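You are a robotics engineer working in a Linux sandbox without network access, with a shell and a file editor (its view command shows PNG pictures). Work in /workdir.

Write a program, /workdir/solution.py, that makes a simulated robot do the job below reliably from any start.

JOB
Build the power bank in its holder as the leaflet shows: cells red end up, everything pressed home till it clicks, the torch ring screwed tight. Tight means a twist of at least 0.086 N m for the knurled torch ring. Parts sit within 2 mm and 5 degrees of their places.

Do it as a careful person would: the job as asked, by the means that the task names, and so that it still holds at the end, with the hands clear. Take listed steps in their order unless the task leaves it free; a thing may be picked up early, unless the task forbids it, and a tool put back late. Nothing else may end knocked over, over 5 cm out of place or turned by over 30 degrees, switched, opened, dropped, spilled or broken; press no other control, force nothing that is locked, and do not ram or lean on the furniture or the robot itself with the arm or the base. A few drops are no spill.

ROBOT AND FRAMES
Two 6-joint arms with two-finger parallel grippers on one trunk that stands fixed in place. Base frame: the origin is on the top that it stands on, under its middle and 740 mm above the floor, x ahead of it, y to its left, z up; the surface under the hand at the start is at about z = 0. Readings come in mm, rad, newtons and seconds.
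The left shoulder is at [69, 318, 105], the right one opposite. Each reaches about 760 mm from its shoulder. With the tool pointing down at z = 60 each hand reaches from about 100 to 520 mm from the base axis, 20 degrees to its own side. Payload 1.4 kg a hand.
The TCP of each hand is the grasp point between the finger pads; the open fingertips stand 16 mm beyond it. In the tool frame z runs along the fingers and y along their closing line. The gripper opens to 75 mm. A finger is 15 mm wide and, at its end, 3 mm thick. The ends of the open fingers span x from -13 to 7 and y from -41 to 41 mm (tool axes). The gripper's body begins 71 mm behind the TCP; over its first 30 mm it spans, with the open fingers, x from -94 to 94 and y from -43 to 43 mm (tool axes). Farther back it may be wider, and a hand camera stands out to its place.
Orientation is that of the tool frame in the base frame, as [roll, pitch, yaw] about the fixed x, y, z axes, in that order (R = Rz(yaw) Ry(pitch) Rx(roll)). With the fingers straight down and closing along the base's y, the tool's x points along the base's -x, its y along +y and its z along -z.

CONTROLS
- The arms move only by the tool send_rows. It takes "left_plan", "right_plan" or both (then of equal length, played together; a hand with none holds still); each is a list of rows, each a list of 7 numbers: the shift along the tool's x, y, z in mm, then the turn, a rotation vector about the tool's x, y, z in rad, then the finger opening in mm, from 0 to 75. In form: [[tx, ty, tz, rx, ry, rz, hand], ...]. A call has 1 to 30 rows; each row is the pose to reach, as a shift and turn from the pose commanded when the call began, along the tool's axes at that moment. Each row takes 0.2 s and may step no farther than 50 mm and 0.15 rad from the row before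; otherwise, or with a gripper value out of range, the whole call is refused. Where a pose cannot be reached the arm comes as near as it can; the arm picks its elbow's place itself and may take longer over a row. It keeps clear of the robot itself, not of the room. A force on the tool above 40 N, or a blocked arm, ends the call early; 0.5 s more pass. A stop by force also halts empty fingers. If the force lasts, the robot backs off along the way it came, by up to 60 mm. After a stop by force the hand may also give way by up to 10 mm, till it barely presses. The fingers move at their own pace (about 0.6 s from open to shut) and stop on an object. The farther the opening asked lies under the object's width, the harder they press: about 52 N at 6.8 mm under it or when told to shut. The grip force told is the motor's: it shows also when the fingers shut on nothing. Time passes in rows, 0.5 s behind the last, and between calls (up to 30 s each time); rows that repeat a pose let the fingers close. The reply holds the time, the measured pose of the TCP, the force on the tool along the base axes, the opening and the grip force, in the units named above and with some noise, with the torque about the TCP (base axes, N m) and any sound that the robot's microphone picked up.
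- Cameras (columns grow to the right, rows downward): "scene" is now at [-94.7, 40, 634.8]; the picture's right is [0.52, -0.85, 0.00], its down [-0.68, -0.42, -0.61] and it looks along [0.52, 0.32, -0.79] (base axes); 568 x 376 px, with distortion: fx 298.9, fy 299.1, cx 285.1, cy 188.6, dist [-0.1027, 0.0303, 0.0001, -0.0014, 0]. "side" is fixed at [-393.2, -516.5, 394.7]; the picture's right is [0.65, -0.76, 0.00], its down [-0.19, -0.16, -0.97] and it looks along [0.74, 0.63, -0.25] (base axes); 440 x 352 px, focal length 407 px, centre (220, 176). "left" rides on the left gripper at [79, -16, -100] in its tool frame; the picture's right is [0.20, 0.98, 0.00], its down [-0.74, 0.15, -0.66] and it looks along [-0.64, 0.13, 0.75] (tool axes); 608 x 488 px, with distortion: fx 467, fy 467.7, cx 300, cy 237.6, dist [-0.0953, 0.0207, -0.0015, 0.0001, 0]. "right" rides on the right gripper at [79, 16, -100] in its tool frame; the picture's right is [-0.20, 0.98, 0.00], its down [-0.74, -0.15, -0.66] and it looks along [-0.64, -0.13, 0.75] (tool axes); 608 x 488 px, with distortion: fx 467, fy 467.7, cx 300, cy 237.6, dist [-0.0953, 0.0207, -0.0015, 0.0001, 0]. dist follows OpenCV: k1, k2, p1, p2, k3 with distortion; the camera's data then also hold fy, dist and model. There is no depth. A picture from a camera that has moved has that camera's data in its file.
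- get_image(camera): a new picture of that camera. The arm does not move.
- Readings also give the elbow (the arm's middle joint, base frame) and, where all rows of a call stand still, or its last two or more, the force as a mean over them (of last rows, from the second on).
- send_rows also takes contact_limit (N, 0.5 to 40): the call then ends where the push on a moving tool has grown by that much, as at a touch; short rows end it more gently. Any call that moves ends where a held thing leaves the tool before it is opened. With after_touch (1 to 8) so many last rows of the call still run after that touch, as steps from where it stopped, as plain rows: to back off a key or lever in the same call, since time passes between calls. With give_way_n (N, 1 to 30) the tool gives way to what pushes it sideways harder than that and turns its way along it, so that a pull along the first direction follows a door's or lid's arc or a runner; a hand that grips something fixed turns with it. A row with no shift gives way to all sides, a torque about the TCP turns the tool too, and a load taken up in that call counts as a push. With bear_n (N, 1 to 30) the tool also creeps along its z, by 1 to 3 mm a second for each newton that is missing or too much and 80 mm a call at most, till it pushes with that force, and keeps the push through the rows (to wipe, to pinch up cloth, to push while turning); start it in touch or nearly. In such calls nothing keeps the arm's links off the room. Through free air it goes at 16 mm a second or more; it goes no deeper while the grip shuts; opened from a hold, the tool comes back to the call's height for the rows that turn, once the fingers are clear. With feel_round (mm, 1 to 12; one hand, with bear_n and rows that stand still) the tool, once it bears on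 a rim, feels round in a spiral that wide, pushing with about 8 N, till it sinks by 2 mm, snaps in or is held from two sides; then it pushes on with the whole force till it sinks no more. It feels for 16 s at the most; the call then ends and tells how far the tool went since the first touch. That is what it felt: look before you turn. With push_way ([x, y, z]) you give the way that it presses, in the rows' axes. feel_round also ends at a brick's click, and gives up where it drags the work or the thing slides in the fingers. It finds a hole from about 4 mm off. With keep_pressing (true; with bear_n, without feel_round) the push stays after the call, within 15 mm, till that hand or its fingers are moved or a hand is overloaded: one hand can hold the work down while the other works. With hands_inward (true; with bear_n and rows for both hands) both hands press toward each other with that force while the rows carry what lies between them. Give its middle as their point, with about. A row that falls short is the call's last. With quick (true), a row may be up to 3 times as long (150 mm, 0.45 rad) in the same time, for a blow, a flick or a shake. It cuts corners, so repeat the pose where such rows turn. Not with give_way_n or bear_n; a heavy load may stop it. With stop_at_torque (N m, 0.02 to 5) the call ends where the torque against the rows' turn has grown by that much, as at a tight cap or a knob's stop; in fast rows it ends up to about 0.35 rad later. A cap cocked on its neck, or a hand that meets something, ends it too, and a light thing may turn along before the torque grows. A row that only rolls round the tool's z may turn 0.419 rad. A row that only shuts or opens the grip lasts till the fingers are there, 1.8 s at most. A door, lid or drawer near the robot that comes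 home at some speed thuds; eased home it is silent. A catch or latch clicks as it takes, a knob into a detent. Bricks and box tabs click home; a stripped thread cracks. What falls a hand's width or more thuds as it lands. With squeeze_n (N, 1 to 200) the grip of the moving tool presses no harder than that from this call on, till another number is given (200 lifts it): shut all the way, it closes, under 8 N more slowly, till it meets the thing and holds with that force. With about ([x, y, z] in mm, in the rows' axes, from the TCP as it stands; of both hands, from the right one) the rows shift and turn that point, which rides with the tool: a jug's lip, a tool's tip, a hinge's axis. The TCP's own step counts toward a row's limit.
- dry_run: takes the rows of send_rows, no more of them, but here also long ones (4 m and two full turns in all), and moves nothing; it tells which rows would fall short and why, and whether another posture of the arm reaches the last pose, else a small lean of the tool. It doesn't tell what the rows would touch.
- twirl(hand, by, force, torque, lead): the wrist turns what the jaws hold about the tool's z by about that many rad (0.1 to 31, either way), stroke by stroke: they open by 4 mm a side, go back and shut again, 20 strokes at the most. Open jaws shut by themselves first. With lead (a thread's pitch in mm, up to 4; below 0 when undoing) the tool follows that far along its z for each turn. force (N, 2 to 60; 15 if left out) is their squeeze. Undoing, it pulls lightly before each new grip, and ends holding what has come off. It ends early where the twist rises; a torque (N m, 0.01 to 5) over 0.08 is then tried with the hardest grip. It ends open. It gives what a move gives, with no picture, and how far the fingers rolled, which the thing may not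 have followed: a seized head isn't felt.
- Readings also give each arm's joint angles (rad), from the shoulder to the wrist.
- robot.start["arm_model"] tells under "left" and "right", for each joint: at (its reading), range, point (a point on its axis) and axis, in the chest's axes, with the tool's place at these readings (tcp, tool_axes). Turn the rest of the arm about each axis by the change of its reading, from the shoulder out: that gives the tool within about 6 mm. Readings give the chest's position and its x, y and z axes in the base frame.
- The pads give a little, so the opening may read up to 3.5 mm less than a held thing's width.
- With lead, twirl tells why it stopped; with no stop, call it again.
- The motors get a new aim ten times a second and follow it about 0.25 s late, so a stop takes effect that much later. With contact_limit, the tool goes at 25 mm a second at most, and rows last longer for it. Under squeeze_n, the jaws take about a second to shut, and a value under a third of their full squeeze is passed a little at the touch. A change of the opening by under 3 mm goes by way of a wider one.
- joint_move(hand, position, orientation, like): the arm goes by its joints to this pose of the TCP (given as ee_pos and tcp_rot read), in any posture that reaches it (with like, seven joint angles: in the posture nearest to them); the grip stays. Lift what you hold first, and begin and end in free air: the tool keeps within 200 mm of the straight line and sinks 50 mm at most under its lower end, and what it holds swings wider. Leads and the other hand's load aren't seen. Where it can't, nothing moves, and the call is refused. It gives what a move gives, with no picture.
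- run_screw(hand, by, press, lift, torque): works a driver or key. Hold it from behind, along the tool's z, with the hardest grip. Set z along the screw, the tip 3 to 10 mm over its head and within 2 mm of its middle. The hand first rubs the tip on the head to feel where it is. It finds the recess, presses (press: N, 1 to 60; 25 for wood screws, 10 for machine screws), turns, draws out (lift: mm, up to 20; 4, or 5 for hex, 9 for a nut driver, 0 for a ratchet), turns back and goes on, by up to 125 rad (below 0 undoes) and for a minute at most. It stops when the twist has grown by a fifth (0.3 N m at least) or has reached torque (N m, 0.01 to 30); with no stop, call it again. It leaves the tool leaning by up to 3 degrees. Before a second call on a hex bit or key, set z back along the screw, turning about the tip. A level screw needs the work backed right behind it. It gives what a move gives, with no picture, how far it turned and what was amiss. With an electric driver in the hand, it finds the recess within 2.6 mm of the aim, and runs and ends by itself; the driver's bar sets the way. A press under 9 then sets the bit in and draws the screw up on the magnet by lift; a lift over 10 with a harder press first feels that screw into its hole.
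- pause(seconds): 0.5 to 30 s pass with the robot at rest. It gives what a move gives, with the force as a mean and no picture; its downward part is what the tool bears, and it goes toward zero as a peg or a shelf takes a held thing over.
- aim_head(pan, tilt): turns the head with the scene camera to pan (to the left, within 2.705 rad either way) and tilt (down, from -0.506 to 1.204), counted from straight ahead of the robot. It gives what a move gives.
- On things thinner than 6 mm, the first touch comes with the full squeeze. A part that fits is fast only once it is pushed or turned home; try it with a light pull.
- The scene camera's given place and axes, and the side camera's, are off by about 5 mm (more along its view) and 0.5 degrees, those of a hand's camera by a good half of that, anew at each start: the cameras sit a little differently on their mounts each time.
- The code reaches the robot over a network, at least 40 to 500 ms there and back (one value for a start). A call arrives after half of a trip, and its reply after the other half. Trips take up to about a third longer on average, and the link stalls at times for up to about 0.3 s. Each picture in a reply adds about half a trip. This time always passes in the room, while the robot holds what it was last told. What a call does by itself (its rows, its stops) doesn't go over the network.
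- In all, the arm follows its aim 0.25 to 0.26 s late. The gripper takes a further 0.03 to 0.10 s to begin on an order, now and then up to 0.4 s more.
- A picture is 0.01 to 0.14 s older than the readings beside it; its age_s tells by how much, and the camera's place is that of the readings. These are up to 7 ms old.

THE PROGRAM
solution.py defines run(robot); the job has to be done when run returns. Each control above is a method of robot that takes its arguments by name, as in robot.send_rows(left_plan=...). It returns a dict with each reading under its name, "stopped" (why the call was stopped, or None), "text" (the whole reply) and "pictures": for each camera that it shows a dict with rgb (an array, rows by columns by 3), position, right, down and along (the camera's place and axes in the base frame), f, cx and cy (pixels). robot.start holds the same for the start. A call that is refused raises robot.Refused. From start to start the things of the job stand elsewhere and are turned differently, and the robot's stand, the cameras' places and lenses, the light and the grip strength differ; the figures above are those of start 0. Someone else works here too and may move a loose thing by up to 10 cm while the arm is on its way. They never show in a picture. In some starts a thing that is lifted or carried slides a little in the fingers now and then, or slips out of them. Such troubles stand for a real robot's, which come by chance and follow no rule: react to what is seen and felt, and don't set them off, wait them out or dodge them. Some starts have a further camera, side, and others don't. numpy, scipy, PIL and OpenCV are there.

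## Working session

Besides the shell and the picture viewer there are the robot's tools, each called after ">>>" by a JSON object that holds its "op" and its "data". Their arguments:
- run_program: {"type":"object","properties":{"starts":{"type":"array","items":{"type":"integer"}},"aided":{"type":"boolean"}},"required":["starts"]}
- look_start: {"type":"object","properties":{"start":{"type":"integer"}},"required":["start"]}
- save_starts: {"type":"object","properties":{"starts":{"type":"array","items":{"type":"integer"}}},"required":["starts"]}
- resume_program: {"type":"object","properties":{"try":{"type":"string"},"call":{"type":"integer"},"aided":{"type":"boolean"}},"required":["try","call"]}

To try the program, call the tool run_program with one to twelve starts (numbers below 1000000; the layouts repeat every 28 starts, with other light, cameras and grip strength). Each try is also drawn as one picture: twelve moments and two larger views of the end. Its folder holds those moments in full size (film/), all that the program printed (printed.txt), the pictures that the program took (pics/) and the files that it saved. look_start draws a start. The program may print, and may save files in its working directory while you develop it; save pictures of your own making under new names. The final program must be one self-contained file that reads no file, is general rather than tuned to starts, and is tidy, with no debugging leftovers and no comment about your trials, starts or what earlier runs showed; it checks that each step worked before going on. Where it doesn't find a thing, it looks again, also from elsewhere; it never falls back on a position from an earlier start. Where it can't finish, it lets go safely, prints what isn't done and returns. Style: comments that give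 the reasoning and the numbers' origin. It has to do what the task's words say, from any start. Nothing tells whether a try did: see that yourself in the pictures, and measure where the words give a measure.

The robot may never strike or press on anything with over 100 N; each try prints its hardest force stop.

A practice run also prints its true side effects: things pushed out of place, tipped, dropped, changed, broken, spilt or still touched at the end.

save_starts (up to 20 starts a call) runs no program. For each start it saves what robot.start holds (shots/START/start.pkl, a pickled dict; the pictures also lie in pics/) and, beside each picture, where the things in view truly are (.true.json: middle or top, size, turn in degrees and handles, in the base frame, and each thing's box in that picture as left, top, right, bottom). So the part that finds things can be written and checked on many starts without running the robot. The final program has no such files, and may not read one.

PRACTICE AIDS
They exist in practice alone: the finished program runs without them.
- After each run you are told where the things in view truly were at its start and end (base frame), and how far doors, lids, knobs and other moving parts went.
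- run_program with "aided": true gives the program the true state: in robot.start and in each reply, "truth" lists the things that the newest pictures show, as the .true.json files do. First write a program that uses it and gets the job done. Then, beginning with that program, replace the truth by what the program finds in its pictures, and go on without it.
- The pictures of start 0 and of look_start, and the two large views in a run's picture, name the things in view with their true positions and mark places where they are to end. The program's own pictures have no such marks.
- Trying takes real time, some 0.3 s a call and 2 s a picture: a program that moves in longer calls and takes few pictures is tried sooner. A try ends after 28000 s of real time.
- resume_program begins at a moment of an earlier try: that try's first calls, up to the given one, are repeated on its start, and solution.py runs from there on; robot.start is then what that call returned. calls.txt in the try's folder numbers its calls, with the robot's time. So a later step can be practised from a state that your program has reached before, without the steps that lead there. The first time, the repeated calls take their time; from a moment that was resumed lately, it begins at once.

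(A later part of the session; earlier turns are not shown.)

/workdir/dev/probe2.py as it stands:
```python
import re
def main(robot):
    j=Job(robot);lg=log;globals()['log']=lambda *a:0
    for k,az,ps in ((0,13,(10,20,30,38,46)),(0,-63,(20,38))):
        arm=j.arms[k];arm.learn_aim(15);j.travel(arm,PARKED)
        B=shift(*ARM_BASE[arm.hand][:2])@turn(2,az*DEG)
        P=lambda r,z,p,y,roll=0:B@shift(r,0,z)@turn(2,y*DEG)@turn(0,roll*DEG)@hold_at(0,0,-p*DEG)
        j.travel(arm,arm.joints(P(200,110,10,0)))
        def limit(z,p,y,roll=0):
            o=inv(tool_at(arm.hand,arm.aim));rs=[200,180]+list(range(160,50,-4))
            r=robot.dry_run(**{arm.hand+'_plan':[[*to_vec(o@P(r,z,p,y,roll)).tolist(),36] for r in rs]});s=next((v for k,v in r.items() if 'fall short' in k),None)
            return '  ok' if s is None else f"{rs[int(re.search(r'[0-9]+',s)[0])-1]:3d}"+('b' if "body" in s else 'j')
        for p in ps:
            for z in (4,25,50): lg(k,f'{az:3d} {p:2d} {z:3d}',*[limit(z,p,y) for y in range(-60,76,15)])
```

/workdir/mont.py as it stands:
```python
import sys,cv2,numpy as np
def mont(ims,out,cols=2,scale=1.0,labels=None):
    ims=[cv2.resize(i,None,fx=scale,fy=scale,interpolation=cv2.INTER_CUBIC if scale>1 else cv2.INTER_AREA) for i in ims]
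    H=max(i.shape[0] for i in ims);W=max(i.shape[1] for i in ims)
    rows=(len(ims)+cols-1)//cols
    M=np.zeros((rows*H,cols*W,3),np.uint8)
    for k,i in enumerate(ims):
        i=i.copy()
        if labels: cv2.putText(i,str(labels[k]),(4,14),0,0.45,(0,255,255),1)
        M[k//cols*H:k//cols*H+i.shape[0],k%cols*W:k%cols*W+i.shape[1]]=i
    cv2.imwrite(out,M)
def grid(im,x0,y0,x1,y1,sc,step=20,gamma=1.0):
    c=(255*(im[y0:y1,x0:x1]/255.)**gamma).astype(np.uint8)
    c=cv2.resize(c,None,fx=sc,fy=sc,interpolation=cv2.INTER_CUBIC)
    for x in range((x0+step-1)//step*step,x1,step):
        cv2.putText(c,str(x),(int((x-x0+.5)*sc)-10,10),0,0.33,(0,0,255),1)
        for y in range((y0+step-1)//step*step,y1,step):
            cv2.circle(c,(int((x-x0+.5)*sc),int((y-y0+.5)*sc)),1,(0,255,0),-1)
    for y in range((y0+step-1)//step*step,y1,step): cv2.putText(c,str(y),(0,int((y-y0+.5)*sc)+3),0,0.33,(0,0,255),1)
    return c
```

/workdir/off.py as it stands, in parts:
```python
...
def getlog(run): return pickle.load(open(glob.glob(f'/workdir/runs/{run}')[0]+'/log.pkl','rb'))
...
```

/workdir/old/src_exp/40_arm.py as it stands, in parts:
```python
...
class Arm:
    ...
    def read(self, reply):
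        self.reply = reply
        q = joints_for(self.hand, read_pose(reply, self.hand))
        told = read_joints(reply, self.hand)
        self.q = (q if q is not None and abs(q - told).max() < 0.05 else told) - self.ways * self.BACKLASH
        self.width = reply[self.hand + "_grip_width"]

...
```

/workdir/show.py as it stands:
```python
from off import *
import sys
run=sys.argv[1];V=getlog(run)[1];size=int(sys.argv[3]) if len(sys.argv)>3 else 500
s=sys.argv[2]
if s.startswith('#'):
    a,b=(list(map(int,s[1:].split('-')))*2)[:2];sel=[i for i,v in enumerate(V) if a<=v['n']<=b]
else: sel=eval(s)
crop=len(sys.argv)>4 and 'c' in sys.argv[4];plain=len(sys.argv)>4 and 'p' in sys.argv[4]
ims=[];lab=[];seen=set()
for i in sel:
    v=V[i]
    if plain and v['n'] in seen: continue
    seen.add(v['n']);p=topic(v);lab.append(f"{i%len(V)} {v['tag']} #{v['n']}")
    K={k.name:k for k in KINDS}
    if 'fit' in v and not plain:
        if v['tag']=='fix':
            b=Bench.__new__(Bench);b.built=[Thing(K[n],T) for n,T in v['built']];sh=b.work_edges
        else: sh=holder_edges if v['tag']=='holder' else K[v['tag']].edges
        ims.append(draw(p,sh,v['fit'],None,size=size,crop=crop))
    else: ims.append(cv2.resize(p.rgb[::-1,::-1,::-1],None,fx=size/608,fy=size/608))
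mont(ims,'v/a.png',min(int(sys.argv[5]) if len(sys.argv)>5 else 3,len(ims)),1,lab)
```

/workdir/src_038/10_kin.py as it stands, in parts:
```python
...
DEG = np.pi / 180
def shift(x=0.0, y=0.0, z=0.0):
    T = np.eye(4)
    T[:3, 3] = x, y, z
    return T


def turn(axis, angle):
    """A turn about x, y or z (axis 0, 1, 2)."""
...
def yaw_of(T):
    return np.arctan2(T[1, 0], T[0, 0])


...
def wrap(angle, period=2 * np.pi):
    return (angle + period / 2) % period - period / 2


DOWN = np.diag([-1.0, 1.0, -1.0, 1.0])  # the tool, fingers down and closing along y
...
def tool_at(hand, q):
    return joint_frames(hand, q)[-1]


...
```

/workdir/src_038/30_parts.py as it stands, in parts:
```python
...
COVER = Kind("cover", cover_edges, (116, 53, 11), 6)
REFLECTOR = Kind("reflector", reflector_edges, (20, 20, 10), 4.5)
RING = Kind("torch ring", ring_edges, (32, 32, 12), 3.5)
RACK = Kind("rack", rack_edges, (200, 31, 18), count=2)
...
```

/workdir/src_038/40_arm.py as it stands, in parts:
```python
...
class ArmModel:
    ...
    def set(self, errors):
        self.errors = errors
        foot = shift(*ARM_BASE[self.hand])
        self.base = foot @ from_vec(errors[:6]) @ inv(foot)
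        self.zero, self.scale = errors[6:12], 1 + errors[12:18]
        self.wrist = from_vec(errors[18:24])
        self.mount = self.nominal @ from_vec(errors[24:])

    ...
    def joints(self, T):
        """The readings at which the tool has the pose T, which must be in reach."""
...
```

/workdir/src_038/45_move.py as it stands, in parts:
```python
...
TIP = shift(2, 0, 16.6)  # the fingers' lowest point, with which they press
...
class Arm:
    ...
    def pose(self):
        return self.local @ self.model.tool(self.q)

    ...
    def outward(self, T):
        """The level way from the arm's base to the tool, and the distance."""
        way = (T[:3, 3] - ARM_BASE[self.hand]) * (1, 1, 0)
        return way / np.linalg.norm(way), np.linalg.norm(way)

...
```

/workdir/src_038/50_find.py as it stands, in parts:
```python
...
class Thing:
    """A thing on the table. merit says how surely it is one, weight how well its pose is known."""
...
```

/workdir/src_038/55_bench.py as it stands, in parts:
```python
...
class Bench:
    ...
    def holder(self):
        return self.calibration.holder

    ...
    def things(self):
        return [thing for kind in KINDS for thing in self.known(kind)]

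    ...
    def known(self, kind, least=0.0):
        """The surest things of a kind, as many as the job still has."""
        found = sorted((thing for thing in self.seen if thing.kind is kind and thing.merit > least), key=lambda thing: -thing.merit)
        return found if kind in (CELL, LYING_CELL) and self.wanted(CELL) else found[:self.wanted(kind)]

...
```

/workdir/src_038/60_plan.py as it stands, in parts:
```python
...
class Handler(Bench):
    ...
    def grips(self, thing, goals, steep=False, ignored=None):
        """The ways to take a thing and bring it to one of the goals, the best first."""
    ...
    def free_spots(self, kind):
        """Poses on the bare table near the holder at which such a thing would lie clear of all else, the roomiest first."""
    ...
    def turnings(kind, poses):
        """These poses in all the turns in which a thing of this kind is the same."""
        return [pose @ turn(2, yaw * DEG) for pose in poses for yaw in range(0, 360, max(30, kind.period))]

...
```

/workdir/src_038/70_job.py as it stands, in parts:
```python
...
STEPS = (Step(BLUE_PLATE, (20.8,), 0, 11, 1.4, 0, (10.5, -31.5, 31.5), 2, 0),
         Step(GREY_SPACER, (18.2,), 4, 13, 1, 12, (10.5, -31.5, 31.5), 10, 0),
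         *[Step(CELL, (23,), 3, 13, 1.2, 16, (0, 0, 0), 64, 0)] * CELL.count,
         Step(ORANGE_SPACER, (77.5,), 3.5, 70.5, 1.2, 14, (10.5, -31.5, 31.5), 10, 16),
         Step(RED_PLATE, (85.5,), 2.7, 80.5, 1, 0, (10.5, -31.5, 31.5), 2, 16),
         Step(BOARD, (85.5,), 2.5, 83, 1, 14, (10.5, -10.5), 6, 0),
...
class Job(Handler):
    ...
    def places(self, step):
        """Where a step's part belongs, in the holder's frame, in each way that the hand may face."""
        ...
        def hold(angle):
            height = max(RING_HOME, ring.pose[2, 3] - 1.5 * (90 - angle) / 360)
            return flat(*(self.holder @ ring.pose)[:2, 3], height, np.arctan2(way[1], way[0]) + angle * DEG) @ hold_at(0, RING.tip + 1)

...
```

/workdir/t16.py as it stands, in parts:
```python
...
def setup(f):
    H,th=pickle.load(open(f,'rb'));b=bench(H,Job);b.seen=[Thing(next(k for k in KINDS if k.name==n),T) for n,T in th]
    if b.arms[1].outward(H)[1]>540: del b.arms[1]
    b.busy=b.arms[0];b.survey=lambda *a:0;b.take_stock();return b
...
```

View /workdir/v/a.png

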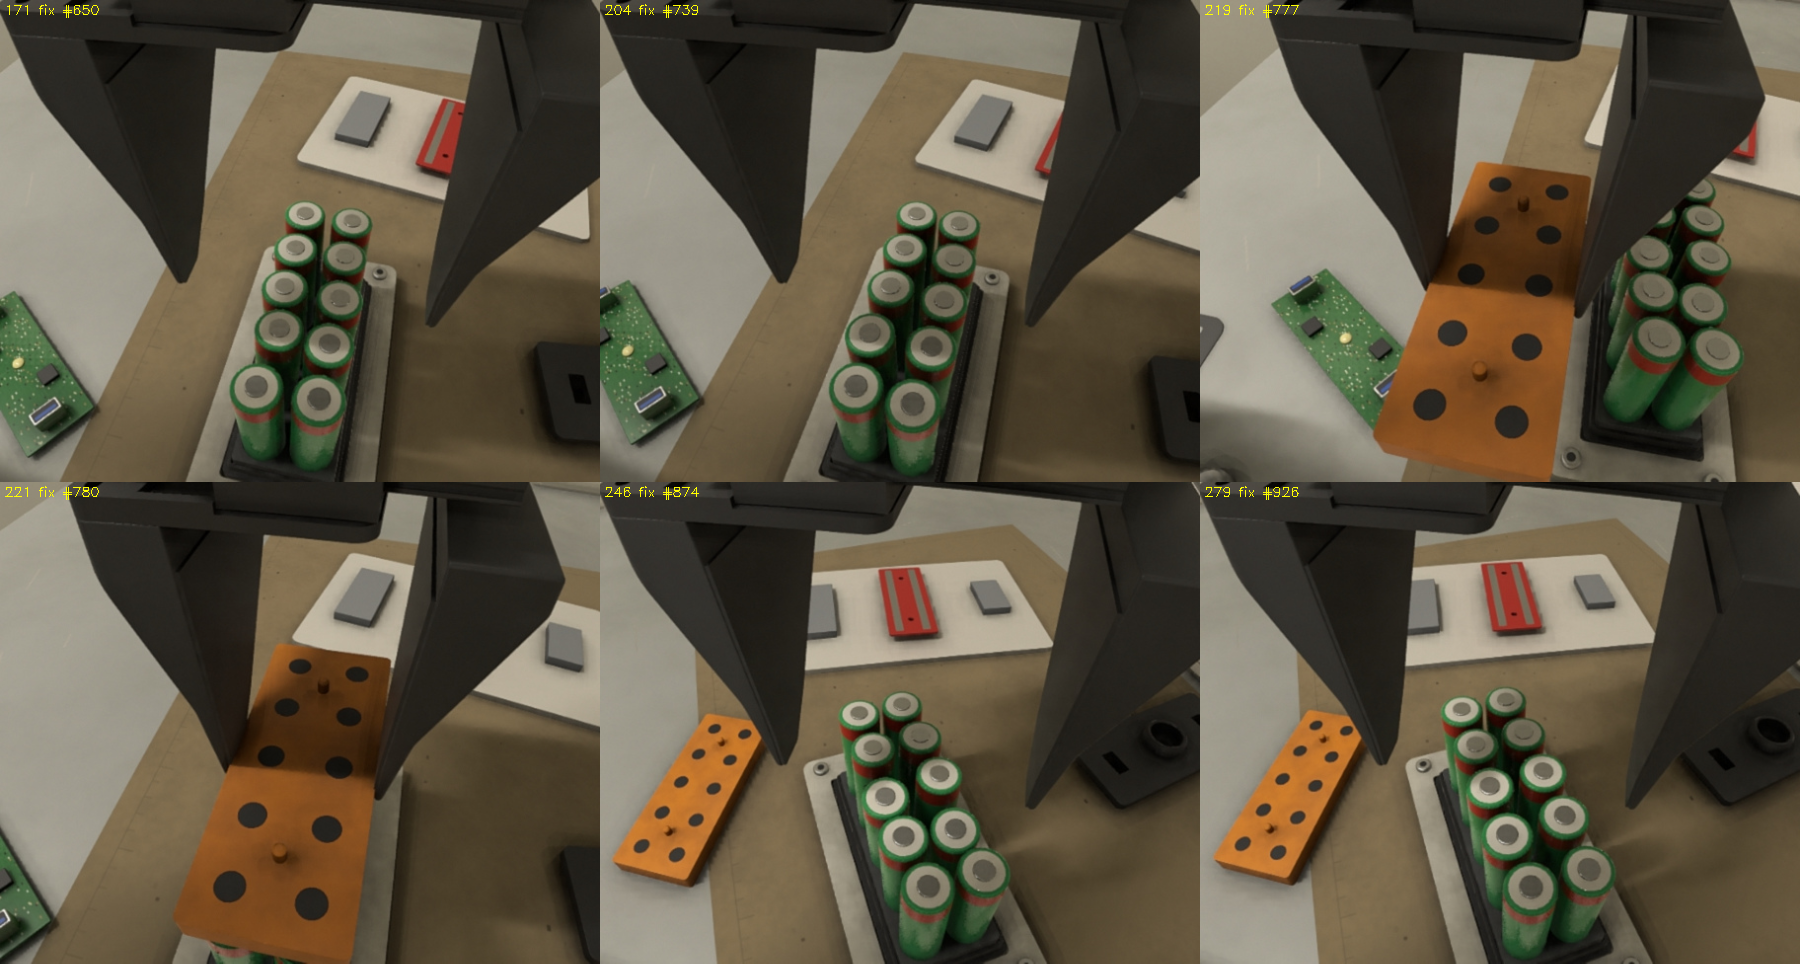

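```bash
cd /workdir && awk '/=== reflector/,0' runs/038_start13/log.txt | sed -E "s/\{'left hand would fall short': \"//; s/the arm would meet the robot's body/body/; s/; (no clear|another).*//; s/dry_run//" | cut -c1-150 | head -24; grep errors runs/038_start13/log.txt; sed -n 14,100p src/40_arm.py; grep -m1 "^blue(" runs/038_start13/log.txt
```

```text
=== reflector t 2089.3 call 1147
   # 1148  row 15, 16, 17, 18, 19, 20 (row 15: body; short by 6.0 mm and 0.0 rad
   # 1149  row 11, 12, 13, 14, 15, 16, 17, 18, 19, 20, 21 (row 11: body; short by 7.0 mm and 0.0 rad
   # 1150  row 15, 16, 17, 18, 19, 20, 21, 22, 23 (row 15: body; short by 10.0 mm and 0.0 rad
   # 1151  row 9, 10, 11, 12, 13, 14, 15, 16, 17, 18, 19 (row 9: body; short by 25.0 mm and 0.035 rad
   # 1152  row 9, 10, 11, 12, 13, 14, 15, 16, 17, 18, 19, 20 (row 9: body; short by 13.0 mm and 0.035 rad
   # 1153  row 15, 16, 17, 18, 19, 20, 21, 22, 23 (row 15: body; short by 16.0 mm and 0.0 rad
   # 1154  row 8, 9, 10, 11, 12, 13, 14, 15, 16, 17, 18 (row 8: body; short by 30.0 mm and 0.07 rad
   # 1155  row 16, 17, 18, 19, 20, 21, 22, 23, 24, 25, 26 (row 16: body; short by 29.0 mm and 0.07 rad
   # 1156  row 11, 12, 13, 14, 15, 16, 17, 18, 19, 20, 21 (row 11: body; short by 15.0 mm and 0.0 rad
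   # 1157  row 15, 16, 17, 18, 19, 20, 21, 22, 23, 24, 25 (row 15: body; short by 11.0 mm and 0.017 rad
   # 1158  row 19, 20, 21, 22, 23, 24, 25, 26, 27, 28, 29 (row 19: body; short by 19.0 mm and 0.052 rad
   # 1159  row 9, 10, 11, 12, 13, 14, 15, 16, 17, 18, 19, 20 (row 9: body; short by 9.0 mm and 0.017 rad
   # 1160  row 20, 21, 22, 23, 24, 25, 26, 27, 28, 29 (row 20: body; short by 43.0 mm and 0.07 rad
   # 1161  row 10, 11, 12, 13, 14, 15, 16, 17, 18, 19, 20, 21 (row 10: body; short by 13.0 mm and 0.035 rad
   # 1162  row 19, 20, 21, 22, 23, 24, 25, 26, 27, 28, 29 (row 19: body; short by 13.0 mm and 0.017 rad
   # 1163  row 19, 20, 21, 22, 23, 24, 25, 26, 27, 28, 29 (row 19: body; short by 14.0 mm and 0.017 rad
   # 1164  row 17, 18, 19, 20, 21, 22, 23, 24, 25, 26, 27 (row 17: body; short by 20.0 mm and 0.035 rad
   # 1165  row 19, 20, 21, 22, 23, 24, 25, 26, 27, 28, 29 (row 19: body; short by 21.0 mm and 0.035 rad
   # 1166  row 8, 9, 10, 11, 12, 13, 14, 15, 16, 17, 18, 19 (row 8: body; short by 4.0 mm and 0.017 rad
   # 1167  row 17, 18, 19, 20, 21, 22, 23, 24, 25, 26, 27, 28 (row 17: body; short by 5.0 mm and 0.017 rad
   # 1168  row 19, 20, 21, 22, 23, 24, 25, 26, 27, 28, 29 (row 19: body; short by 4.0 mm and 0.017 rad
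   # 1169  row 9, 10, 11, 12, 13, 14, 15, 16, 17, 18, 19, 20 (row 9: body; short by 15.0 mm and 0.035 rad
   # 1170  row 17, 18, 19, 20, 21, 22, 23, 24, 25, 26, 27, 28 (row 17: body; short by 16.0 mm and 0.035 rad
errors left [ 0.4 -0.1 -0.2 -0.2 -0.3  0.   0.2 -0.1 -0.2  0.7  0.1 -0.5  0.   0.6  0.2 -0.6 -0.2 -0.2  0.   0.2 -0.2 -0.2 -0.3  0.2  0.1 -1.  -1.5  0.4  0.3 -0.2] [314.78 428.21   0.     0.     0.    90.2 ]

def nominal_mount(hand):
    s = 1 if hand == "left" else -1
    along, right = np.array([-0.6428, 0.1335 * s, 0.7543]), np.array([0.2033 * s, 0.979, 0])
    X = shift(78.6, -16.3 * s, -100)
    X[:3, :3] = Rotation.from_matrix(np.c_[right, np.cross(along, right), along]).as_matrix()
    return X


def finger_edges(opening):
    edges = []
    for side in ((1, 1, 1), (1, -1, 1)):
        corners = (FINGER + (0, opening / 2, 0)) * side
        outs = np.array([(0, -1, 0), (0, -1, 0), (1, 0, 1), (0, 1, 0), (0, 1, 0)]) * side
        for a, b, out, count in zip(corners, corners[1:], outs, (24, 8, 2, 12, 16)):
            edges.append(line(0.9 * a + 0.1 * b, 0.1 * a + 0.9 * b, out, -2 * BRIGHT, count))
    return np.vstack(edges)


def blot(picture, points, grow):
    """Marks what a convex body (its corners, in the camera's frame) hides in the picture."""
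    mask = np.zeros(picture.clear.shape, np.uint8)
    hull = cv2.convexHull(np.rint(np.clip(picture.project(points), -3000, 3000)).astype(np.int32))
    cv2.fillConvexPoly(mask, hull, 1)
    cv2.polylines(mask, [hull], True, 1, 2 * grow)
    picture.clear &= mask == 0


def twists(T):
    """How small shifts and turns along the axes of the frame T move the frame that T is given in."""
    R, p = T[:3, :3], T[:3, 3]
    J = np.zeros((6, 6))
    J[:3, :3] = J[3:, 3:] = R
    J[:3, 3:] = np.array([[0, -p[2], p[1]], [p[2], 0, -p[0]], [-p[1], p[0], 0]]) @ R
    return J


def jacobian(hand, q):
    """The tool's pose, and how it shifts and turns along its own axes with each joint."""
    *frames, tool = joint_frames(hand, q)
    frames = inv(tool) @ frames
    axes = frames[range(6), :3, JOINT_AXIS]
    return tool, np.vstack([np.cross(frames[:, :3, 3], axes).T, axes.T])


class ArmModel:
    """Where the tool and its camera truly are at given joint readings."""

    # What each error is expected to be, in sixes: the base's pose, the joints' zeros, their scales,
    # the tool's pose on the wrist and the camera's pose on its mount. The 2 to 6 degrees by which the task says
    # the hand is off lie mostly in the wrist's pitch.
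    SIGMA = np.r_[30, 30, 30, np.array([0.7, 0.9, 0.2, 1, 1, 1, 4.5, 1.5, 2]) * DEG, 0.004, 0.008, 0.005, 0.007, 0.012, 0.002,
                  1.5, 1.5, 1.0, 0.3 * DEG, 0.3 * DEG, 1.5 * DEG, 1.6, 1.6, 3.0, [0.3 * DEG] * 3]
    PLAY = np.array([0.1, 0.07, 0.07, 0.1, 0.1, 0.07]) * DEG  # the gears' play, which the motors do not read

    def __init__(self, hand):
        self.hand, self.nominal = hand, nominal_mount(hand)
        self.set(np.zeros(len(self.SIGMA)))

    def set(self, errors):
        self.errors = errors
        foot = shift(*ARM_BASE[self.hand])
        self.base = foot @ from_vec(errors[:6]) @ inv(foot)
        self.zero, self.scale = errors[6:12], 1 + errors[12:18]
        self.wrist = from_vec(errors[18:24])
        self.mount = self.nominal @ from_vec(errors[24:])

    def links(self, q):
        """The angles at which the links truly stand. The errors act through the joints: each is off by as much as
        gives the tool's error to first order, which is much when the arm is stretched."""
        tool, J = jacobian(self.hand, q)
        return q + np.linalg.solve(J, to_vec(inv(tool) @ self.base @ tool_at(self.hand, q * self.scale + self.zero) @ self.wrist))

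    def tool(self, q):
        return tool_at(self.hand, self.links(q))

    def rough_joints(self, T):
        q = joints_for(self.hand, inv(self.base) @ T @ inv(self.wrist))
        return None if q is None else (q - self.zero) / self.scale

    def joints(self, T):
        """The readings at which the tool has the pose T, which must be in reach."""
        aim, q = T, self.rough_joints(T)
        for _ in range(3):
            aim = T @ inv(self.tool(q)) @ aim
            better = self.rough_joints(aim)
            if better is None:
blue(315,662,14;82) oran(418,180,0;124) red (391,648,15;78) boar(165,401,-0;147) slee(585,124,-2;27) grey(170,622,3;45) cove(495,450,2;5) rack(313,207,-3;99) rack(232,183,-8;86) cell(396,489,2;0) cell(412,338,3;0) cell(314,208,2;0) cell(420,77,6;-0) cell(229,179,4;-0) cell(328,129,2;0) cell(322,170,1;-0) cell(279,343,2;0) cell(233,222,1;0) cell(225,139,5;0) cell(215,637,0;0) torc(499,210,-2;-0) refl(137,312,-1;0)
```

```bash
cd /workdir && cat > t51.py <<'E'
from t16 import *
b=setup('runs/038_start13/things.pkl');arm=b.arms[0]
arm.model.set(np.array([0.4,-0.1,-0.2,-0.2,-0.3,0.,0.2,-0.1,-0.2,0.7,0.1,-0.5,0.,0.6,0.2,-0.6,-0.2,-0.2,0.,0.2,-0.2,-0.2,-0.3,0.2,0.1,-1.,-1.5,0.4,0.3,-0.2])*arm.model.SIGMA)
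b.seen=[t for t in b.seen if t.kind in(RACK,RING,REFLECTOR)];b.built=[Thing(COVER,shift(z=88))];th=b.known(REFLECTOR)[0]
goals=[b.holder@p@shift(z=8) for p in b.places(STEPS[-2])]
for steep in (False,True):
  for g in b.grips(th,b.turnings(REFLECTOR,b.free_spots(REFLECTOR)[:5]) if steep else goals,steep)[:10 if steep else 2]:
    T=th.pose@turn(2,g.yaw)@g.hold;N=tool_at('left',arm.joints(T));w,r=arm.outward(N@shift(z=16.6));A=turn(2,-np.arctan2(w[1],w[0]))@N@DOWN
    print(f"{g.cost:.0f} p{np.arctan2(g.hold[0,2],-g.hold[2,2])/DEG:.0f} y{wrap(g.yaw)/DEG:.0f} true r {arm.outward(T@shift(z=16.6))[1]:.0f} nominal r {r:.0f} z {(N@shift(z=16.6))[2,3]:.0f} yaw {yaw_of(A)/DEG:.0f} pitch {np.arcsin(A[0,2])/DEG:.0f} side {np.arcsin(A[1,2])/DEG:.0f}")
E
python t51.py; awk '/make way reflector/,0' runs/038_start13/log.txt | sed -E "s/\{'left hand would fall short': \"//; s/the arm would meet the robot's body/body/; s/; (no clear|another).*//; s/dry_run//; s/, /,/g" | cut -c1-110 | head -12; grep -h errors runs/0[23]*/log.txt | awk '{print $2,$3,$4,$5,$6,$7,$12,$13}' | sort -u | tr '\n' '|' | cut -c1-1500
```

```text
12 p-10 y45 true r 75 nominal r 77 z 5 yaw 33 pitch 6 side 4
16 p-10 y30 true r 75 nominal r 76 z 5 yaw 19 pitch 7 side 2
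8 p-30 y45 true r 71 nominal r 69 z 5 yaw 35 pitch 22 side 15
8 p-40 y45 true r 72 nominal r 68 z 5 yaw 36 pitch 30 side 20
9 p-20 y45 true r 73 nominal r 73 z 5 yaw 34 pitch 14 side 10
9 p-30 y30 true r 70 nominal r 68 z 5 yaw 20 pitch 26 side 9
10 p-20 y30 true r 72 nominal r 72 z 5 yaw 19 pitch 17 side 5
11 p-30 y45 true r 71 nominal r 69 z 5 yaw 35 pitch 22 side 15
11 p-40 y45 true r 72 nominal r 68 z 5 yaw 36 pitch 30 side 20
12 p-10 y45 true r 75 nominal r 77 z 5 yaw 33 pitch 6 side 4
15 p-40 y60 true r 73 nominal r 70 z 5 yaw 50 pitch 23 side 27
16 p-10 y30 true r 75 nominal r 76 z 5 yaw 19 pitch 7 side 2
 make way reflector
   # 1214  row 9,15,16,17,18,19 (row 9: body; short by 8.0 mm and 0.07 rad
   # 1215  row 9,13,14,15,16,17,18,19 (row 9: body; short by 8.0 mm and 0.052 rad
   # 1216  row 12,17,18,19 (row 12: body; short by 18.0 mm and 0.0 rad
   # 1217  row 11,12,13,14,15,16,17,18 (row 11: body; short by 14.0 mm and 0.0 rad
   # 1218  row 10,14,15,16,17,18,19,20 (row 10: body; short by 6.0 mm and 0.0 rad
   # 1219  row 10,11,12,13,14,15,16,17,18 (row 10: body; short by 7.0 mm and 0.0 rad
   # 1220  row 11,12,13,14,15,16,17,18,19,20,21 (row 11: body; short by 18.0 mm and 0.122 rad
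   # 1221  row 19,20,21,22,23,24,25,26,27,28,29 (row 19: body; short by 18.0 mm and 0.122 rad
   # 1222  row 10,11,12,13,14,15,16,17,18,19,20 (row 10: body; short by 18.0 mm and 0.0 rad
   # 1223  row 12,13,14,15,16,17,18,19,20,21,22 (row 12: body; short by 23.0 mm and 0.157 rad
   # 1224  row 19,20,21,22,23,24,25,26,27,28,29 (row 19: body; short by 22.0 mm and 0.157 rad
left [ 0. -0. -0. 0.1 0.1 0.|left [ 0. -0.1 -0. 0.1 -0.1 0.|left [ 0. -0.2 -0.2 -0. -0.6 0.1|left [ 0.1 -0.1 -0.1 -0. -0.4 0.2|left [ 0.2 -0.1 -0.2 0.3 -0.1 -0.2|left [ 0.2 -0.1 -0.3 0.1 -0.1 -0.2|left [ 0.2 -0.1 -0.5 0.1 -0.1 -0.3|left [ 0.2 0.4 -0.3 0.2 -0.1 0.6|left [ 0.2 0.4 -1. 0. -0.1 -0.7|left [ 0.3 -0.1 -0.5 0.1 0.1 -0.3|left [ 0.3 -0.1 -0.5 0.2 -0. -0.2|left [ 0.3 -0.3 0.2 0.4 0.3 1.7|left [ 0.3 -0.4 0.3 0.5 0.1 1.7|left [ 0.4 -0.1 -0.1 -0.3 0. 0.6|left [ 0.4 -0.1 -0.2 -0.2 -0.2 0.7|left [ 0.4 0.4 0.4 0.2 -0. 1.7|left [ 0.5 -0.6 0.4 0.5 0. 1.7|left [ 0.5 0. 0.4 0.5 0.2 1.6|left [ 0.5 0.1 0.4 0.5 0.5 2.|left [ 0.5 0.3 0.4 0.6 0.1 1.7|left [ 0.6 0. -0.1 0.3 -0. 0.8|left [ 0.6 0.2 0.2 0.2 0.6 2.1|left [ 1.2 0.1 -0.2 0.6 0.7 1.7|left [ 1.7 0.2 0.8 0.6 1.1 4.|left [-0. -0.2 -0.1 -0.2 -0.2 0.2 -1.1|left [-0.1 -0. -0.1 -0. -0.2 0. 0.7|left [-0.1 -0. -0.1 -0. -0.2 0.1 0.7|left [-0.1 -0. -0.1 0.2 -0.3 -0.1 0.5|left [-0.1 -0. -0.1 0.3 -0.2 -0.1 0.5|left [-0.1 0.1 -0.2 0.2 -0.4 -0.4 0.6|left [-0.2 0. -0.2 -0.1 -0.8 -0.1 0.4|left [-0.2 0.1 -0.2 -0.2 -1. -0. 0.5|left [-0.4 -0.1 -0. -0.4 -0.2 -0.6 1.2|left [-0.4 -0.1 -0. -0.5 -0.2 -0.6 1.3|left [-0.4 0.1 -0.7 -0.1 -0.7 -1.4 -0.2|left [-0.5 -0.1 -0.5 -0. -0.5 -1.8 1.1|left [-0.6 -0.5 -0.3 0.1 -0.5 0.3 -1.2|left [-0.6 0.2 -0. -0.4 -0.4 -0.8 -1.|left [-0.7 0. -0.1 0.1 -0.1 -0.9 0.9|left [-0.9 0. -0.6 0.1 0.3 -2.8 0.8|left [-0.9 0. -0.6 0.2 -0.1 -2.7 0.8|left [-0.9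 0. -0.7 -0.1 0.3 -2.8 0.9|left [-0.9 0. -0.8 -0.1 0.4 -2.8 0.9|left [-
```

```bash
cd /workdir && sed -n 5,13p src/40_arm.py && python - <<'E'
s=open('dev/probe2.py').read()
s=s.replace("((0,13,(10,20,30,38,46)),(0,-63,(20,38)))","((0,10,(20,30,40)),)").replace("[200,180]+list(range(160,50,-4))","[160,140,120,110]+list(range(100,50,-2))").replace("(4,25,50)","(0,18,40,70,100,125)").replace("range(-60,76,15)","range(10,46,5)")
open('dev/probe2.py','w').write(s)
E
./mk.sh dev/probe2.py
```

```text
# ----------------------------------------------------------------------------
# A finger's corners in the tool's frame, y counted from its pad, as measured in the hand's own pictures:
# from the root along the inner far edge to the tip, and back along the outer near edge.
FINGER = np.array([[-47.36, 2.01, -31.2], [-7.8, -0.45, 13.29], [4.5, 0.25, 16.6], [6.01, 2.61, 16.11],
                   [5.96, 7.53, -11.52], [6.13, 20.48, -42.95]])
HEEL = np.array([-10, 0, 16])  # the corner of its flat end on which it stands when it leans back, found by touching the table
FINGER_ROOT = np.array([[6, 23, -60], [-75, 2, -62], [-75, 23, -62]])
OPEN = 75.0
```

>>> {"op": "run_program", "data": {"starts": [13], "aided": true}}

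```text
start 13: the program ran to its end; ended at 62 s after 149 calls; force stops 0; side effects: none; picture: runs/039_start13/film.png
truly, at the start (base frame, mm): blue contact plate middle [317.0, 662.0, 13.0], turned -98.0 degrees; red contact plate middle [390.0, 649.0, 13.0], turned -102.0 degrees; torch reflector middle [139.0, 318.0, 5.0], turned -35.0 degrees; grey cell spacer middle [171.0, 622.0, 5.0], turned -135.0 degrees; lithium cell middle [278.0, 345.0, 33.0], turned -162.0 degrees; lithium cell middle [232.0, 225.0, 37.0], turned -48.0 degrees; lithium cell middle [228.0, 185.0, 37.0], turned -1.0 degrees; lithium cell middle [224.0, 145.0, 37.0], turned 46.0 degrees; lithium cell middle [421.0, 82.0, 33.0], turned 54.0 degrees; lithium cell middle [395.0, 490.0, 33.0], turned 36.0 degrees; lithium cell middle [412.0, 338.0, 33.0], turned 97.0 degrees; lithium cell middle [315.0, 213.0, 37.0], turned 107.0 degrees; lithium cell middle [321.0, 173.0, 37.0], turned 154.0 degrees; lithium cell middle [327.0, 133.0, 37.0], turned -159.0 degrees; orange cell spacer middle [416.0, 185.0, 8.0], turned 124.0 degrees; power bank board middle [166.0, 401.0, 7.0], turned -33.0 degrees
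truly, at the end (base frame, mm): blue contact plate middle [317.0, 662.0, 13.0], turned -98.0 degrees; red contact plate middle [390.0, 649.0, 13.0], turned -102.0 degrees; torch reflector middle [139.0, 318.0, 5.0], turned -35.0 degrees; grey cell spacer middle [171.0, 622.0, 5.0], turned -135.0 degrees; lithium cell middle [278.0, 345.0, 33.0], turned -162.0 degrees; lithium cell middle [232.0, 225.0, 37.0], turned -48.0 degrees; lithium cell middle [228.0, 185.0, 37.0], turned -1.0 degrees; lithium cell middle [224.0, 145.0, 37.0], turned 46.0 degrees; lithium cell middle [421.0, 82.0, 33.0], turned 54.0 degrees; lithium cell middle [395.0, 490.0, 33.0], turned 36.0 degrees; lithium cell middle [412.0, 338.0, 33.0], turned 97.0 degrees; lithium cell middle [315.0, 213.0, 37.0], turned 107.0 degrees; lithium cell middle [321.0, 173.0, 37.0], turned 154.0 degrees; lithium cell middle [327.0, 133.0, 37.0], turned -159.0 degrees; orange cell spacer middle [416.0, 185.0, 8.0], turned 124.0 degrees; power bank board middle [166.0, 401.0, 7.0], turned -33.0 degrees
```

```bash
cd /workdir && cat runs/039*/log.txt
```

```text
0  10 20   0 100b  96b  88b  82b  74b  72b  74b  78b
0  10 20  18  96b  90b  84b  74b  66b  68b  70b  72b
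0  10 20  40  84b  74b  66b  60b  62b  64b  68b  74b
0  10 20  70  66b  60b  62b  68b  72b  78b  82b  86b
0  10 20 100  78j  78j  76j  76j  82b  84b  88b  92b
0  10 20 125 160j 160j 160j 160j 160j 160j 160j 160j
0  10 30   0  84b  80b  74b  70b  64b  64b  70b  74b
0  10 30  18  80b  74b  70b  66b  60b  64b  68b  70b
0  10 30  40  70b  64b  58b  58b  60b  62b  64b  68b
0  10 30  70  60b  54b  60b  66b  70b  74b  80b  84b
0  10 30 100 160j 160j 160j 160j 160j 160j 160j 160j
0  10 30 125 160j 160j 160j 160j 160j 160j 160j 160j
0  10 40   0  66b  64b  60b  58b  56b  60b  64b  68b
0  10 40  18  62b  60b  58b  56b  58b  60b  64b  68b
0  10 40  40  60b  56b  58b  58b  60b  60b  64b  68b
0  10 40  70 160j 160j 160j 160j 160j 160j  78b  82b
0  10 40 100 160j 160j 160j 160j 160j 160j 160j 160j
0  10 40 125 160j 160j 160j 160j 160j 160j 160j 160j
```

```bash
cd /workdir && grep -v dry_run runs/036_start38/log.txt | awk '/=== red t/,0' | tr -s ' ' | cut -c1-140 | head -32; python - <<'E'
from off import *
L,V=getlog('036_start38')
print([(i,v['tag'][:3],v['n']) for i,v in enumerate(V) if v['tag'].startswith('red')][:12])
print([ (l[0],l[3]['left_grip_width']) for l in L if l[2].get('squeeze_n')])
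for l in L[::-1]:
    t=[t for t in l[3].get('truth',[]) if 'red' in t['name']]
    if t: print(t);break
E
```

```text
=== red t 285.4 call 168
 inspect True [382.84 594.5 13.22 -11.92 -11.12 87.37] moved [2.64 1.86 1.22] things 20
 grip 2.4 left [ 0. 0. -2. 0. 0. 0.] 54.0 q [ 50.73 38.37 -12.85 -33.87 -12.56 40.35]
 close 1.0 128 [-0.2 -0.61 -0.88 -0.38 0.14 0.1 ]
 lined 0 [ 0.08 -0.56 -0.2 ]
 lined 0 [-0.25 -0.85 -0.2 ]
 lined 0 [-0.25 -0.76 -0.22]
 lined 0 [-0.22 -0.76 -0.2 ]
 at [-1.43 -1.55 -3.41 -0.03 -0.3 -0.15]
TROUBLE the fingers missed the red contact plate [('persist', 2213), ('cycle', 2297), ('fetch', 1923), ('take', 1840), ('pick', 1742)]
 inspect True [383.01 594.28 11.31 -12.14 -11.3 87.63] moved [-0.64 0.02 -1.22] things 20
 grip 5.8 left [-15. 0. -2. 0. 0. 0.] 54.0 q [ 49.57 35.48 -7.58 -36.67 -12.56 41.83]
 close 0.98 141 [-0.56 -0.1 1.72 -0.03 0.29 -0.11]
 lined 4 [ 1.45 1.05 -0.18]
 lined 0 [ 1.06 0.57 -0.18]
 lined 0 [ 1.2 0.72 -0.17]
 lined 0 [ 1.15 0.63 -0.16]
 at [ 0.11 -0.28 -3.04 -0.11 0.3 -0.29]
TROUBLE the fingers missed the red contact plate [('persist', 2213), ('cycle', 2297), ('fetch', 1923), ('take', 1840), ('pick', 1742)]
 inspect True [383.91 595.28 11.39 -11.38 -11.47 87.4 ] moved [ 1.27 1.53 -1.61] things 20
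 grip 6.0 left [15. 0. -2. 0. 0. 0.] 54.0 q [ 51.67 41.3 -17.5 -32.32 -12.24 39.42]
 close 1.0 110 [-2.59 -0.55 1.7 -0.57 0.36 -0.12]
 lined 1 [-0.48 0.19 -0.14]
 lined 0 [ 0.02 0.78 -0.14]
 lined 0 [-0.14 0.48 -0.19]
 lined 0 [-0.03 0.57 -0.16]
 at [ 0.18 -1.34 -3.24 0.14 0.32 -0.25]
TROUBLE the fingers missed the red contact plate [('persist', 2213), ('cycle', 2297), ('fetch', 1923), ('take', 1840), ('pick', 1742)]
 inspect True [383.9 594.76 11.73 -11.94 -11.74 87.35] moved [-0.02 2.09 -1.43] things 20
 grip 6.7 left [ 3.88 0. -0.4 0. -20. 0. ] 54.0 q [ 45.44 23.75 10.5 -58.69 2.3 46.68]
 close 0.96 131 [-1.65 0.54 0.65 -0.08 0.51 -0.07]
 lined 0 [-1.08 0.28 0.29]
[(36, 'red', 149), (37, 'red', 153), (38, 'red', 164), (39, 'red', 171), (40, 'red', 175), (41, 'red', 190), (42, 'red', 194), (43, 'red', 214), (44, 'red', 218), (45, 'red', 234), (46, 'red', 238), (47, 'red', 253)]
[(80, 18.1), (104, 42.5), (129, 42.3), (162, 36.8), (185, 0.0), (209, 0.0), (229, 0.1), (248, 0.0), (269, 0.1), (289, 0.1), (317, 0.0), (341, 0.2), (361, 0.2), (380, 0.3)]
[{'name': 'red contact plate', 'centre': [387.0, 591.0, 11.0], 'size': [100.0, 38.0, 2.0], 'yaw': -93.0, 'tilt': 16, 'foot_top_z': [5.0, 17.0]}]
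```

```bash
cd /workdir && python show.py 036_start38 "[39,40,42]" 560 x 3; python - <<'E'
from off import *
L,V=getlog('036_start38')
for l in L:
    if 175<l[0]<186 and 'follow' in l[3]:
        f=l[3]['follow'];print(l[0],(tool_at('left',f[0])@TIP)[:3,3],(tool_at('left',f[1])@TIP)[:3,3],l[3]['left_ft_force'])
    elif 175<l[0]<186: print(l[0],l[3].get('left_ee_pos'),l[3].get('left_grip_width'))
E
```

```text
176 [387.48 590.53  11.38] [387.96 591.79  15.26] [3.1, 4.6, 4.7]
177 [383.6, 594.8, 31.2] 53.6
178 [387.4  591.11  11.21] [388.28 592.07  15.24] [-3.7, -5.3, 1.0]
179 [383.7, 594.7, 31.1] 53.9
180 [387.78 591.45  11.25] [388.29 591.99  15.3 ] [-3.9, -4.1, 1.6]
181 [383.6, 594.8, 31.1] 53.9
182 [387.72 591.31  11.26] [388.24 591.95  15.13] [-4.6, -5.5, 1.2]
183 [383.7, 594.6, 31.1] 53.9
184 [387.7  591.27  11.27] [388.14 592.04  15.02] [-7.5, -7.9, 0.5]
185 [383.3, 594.4, 30.7] 0.0
```

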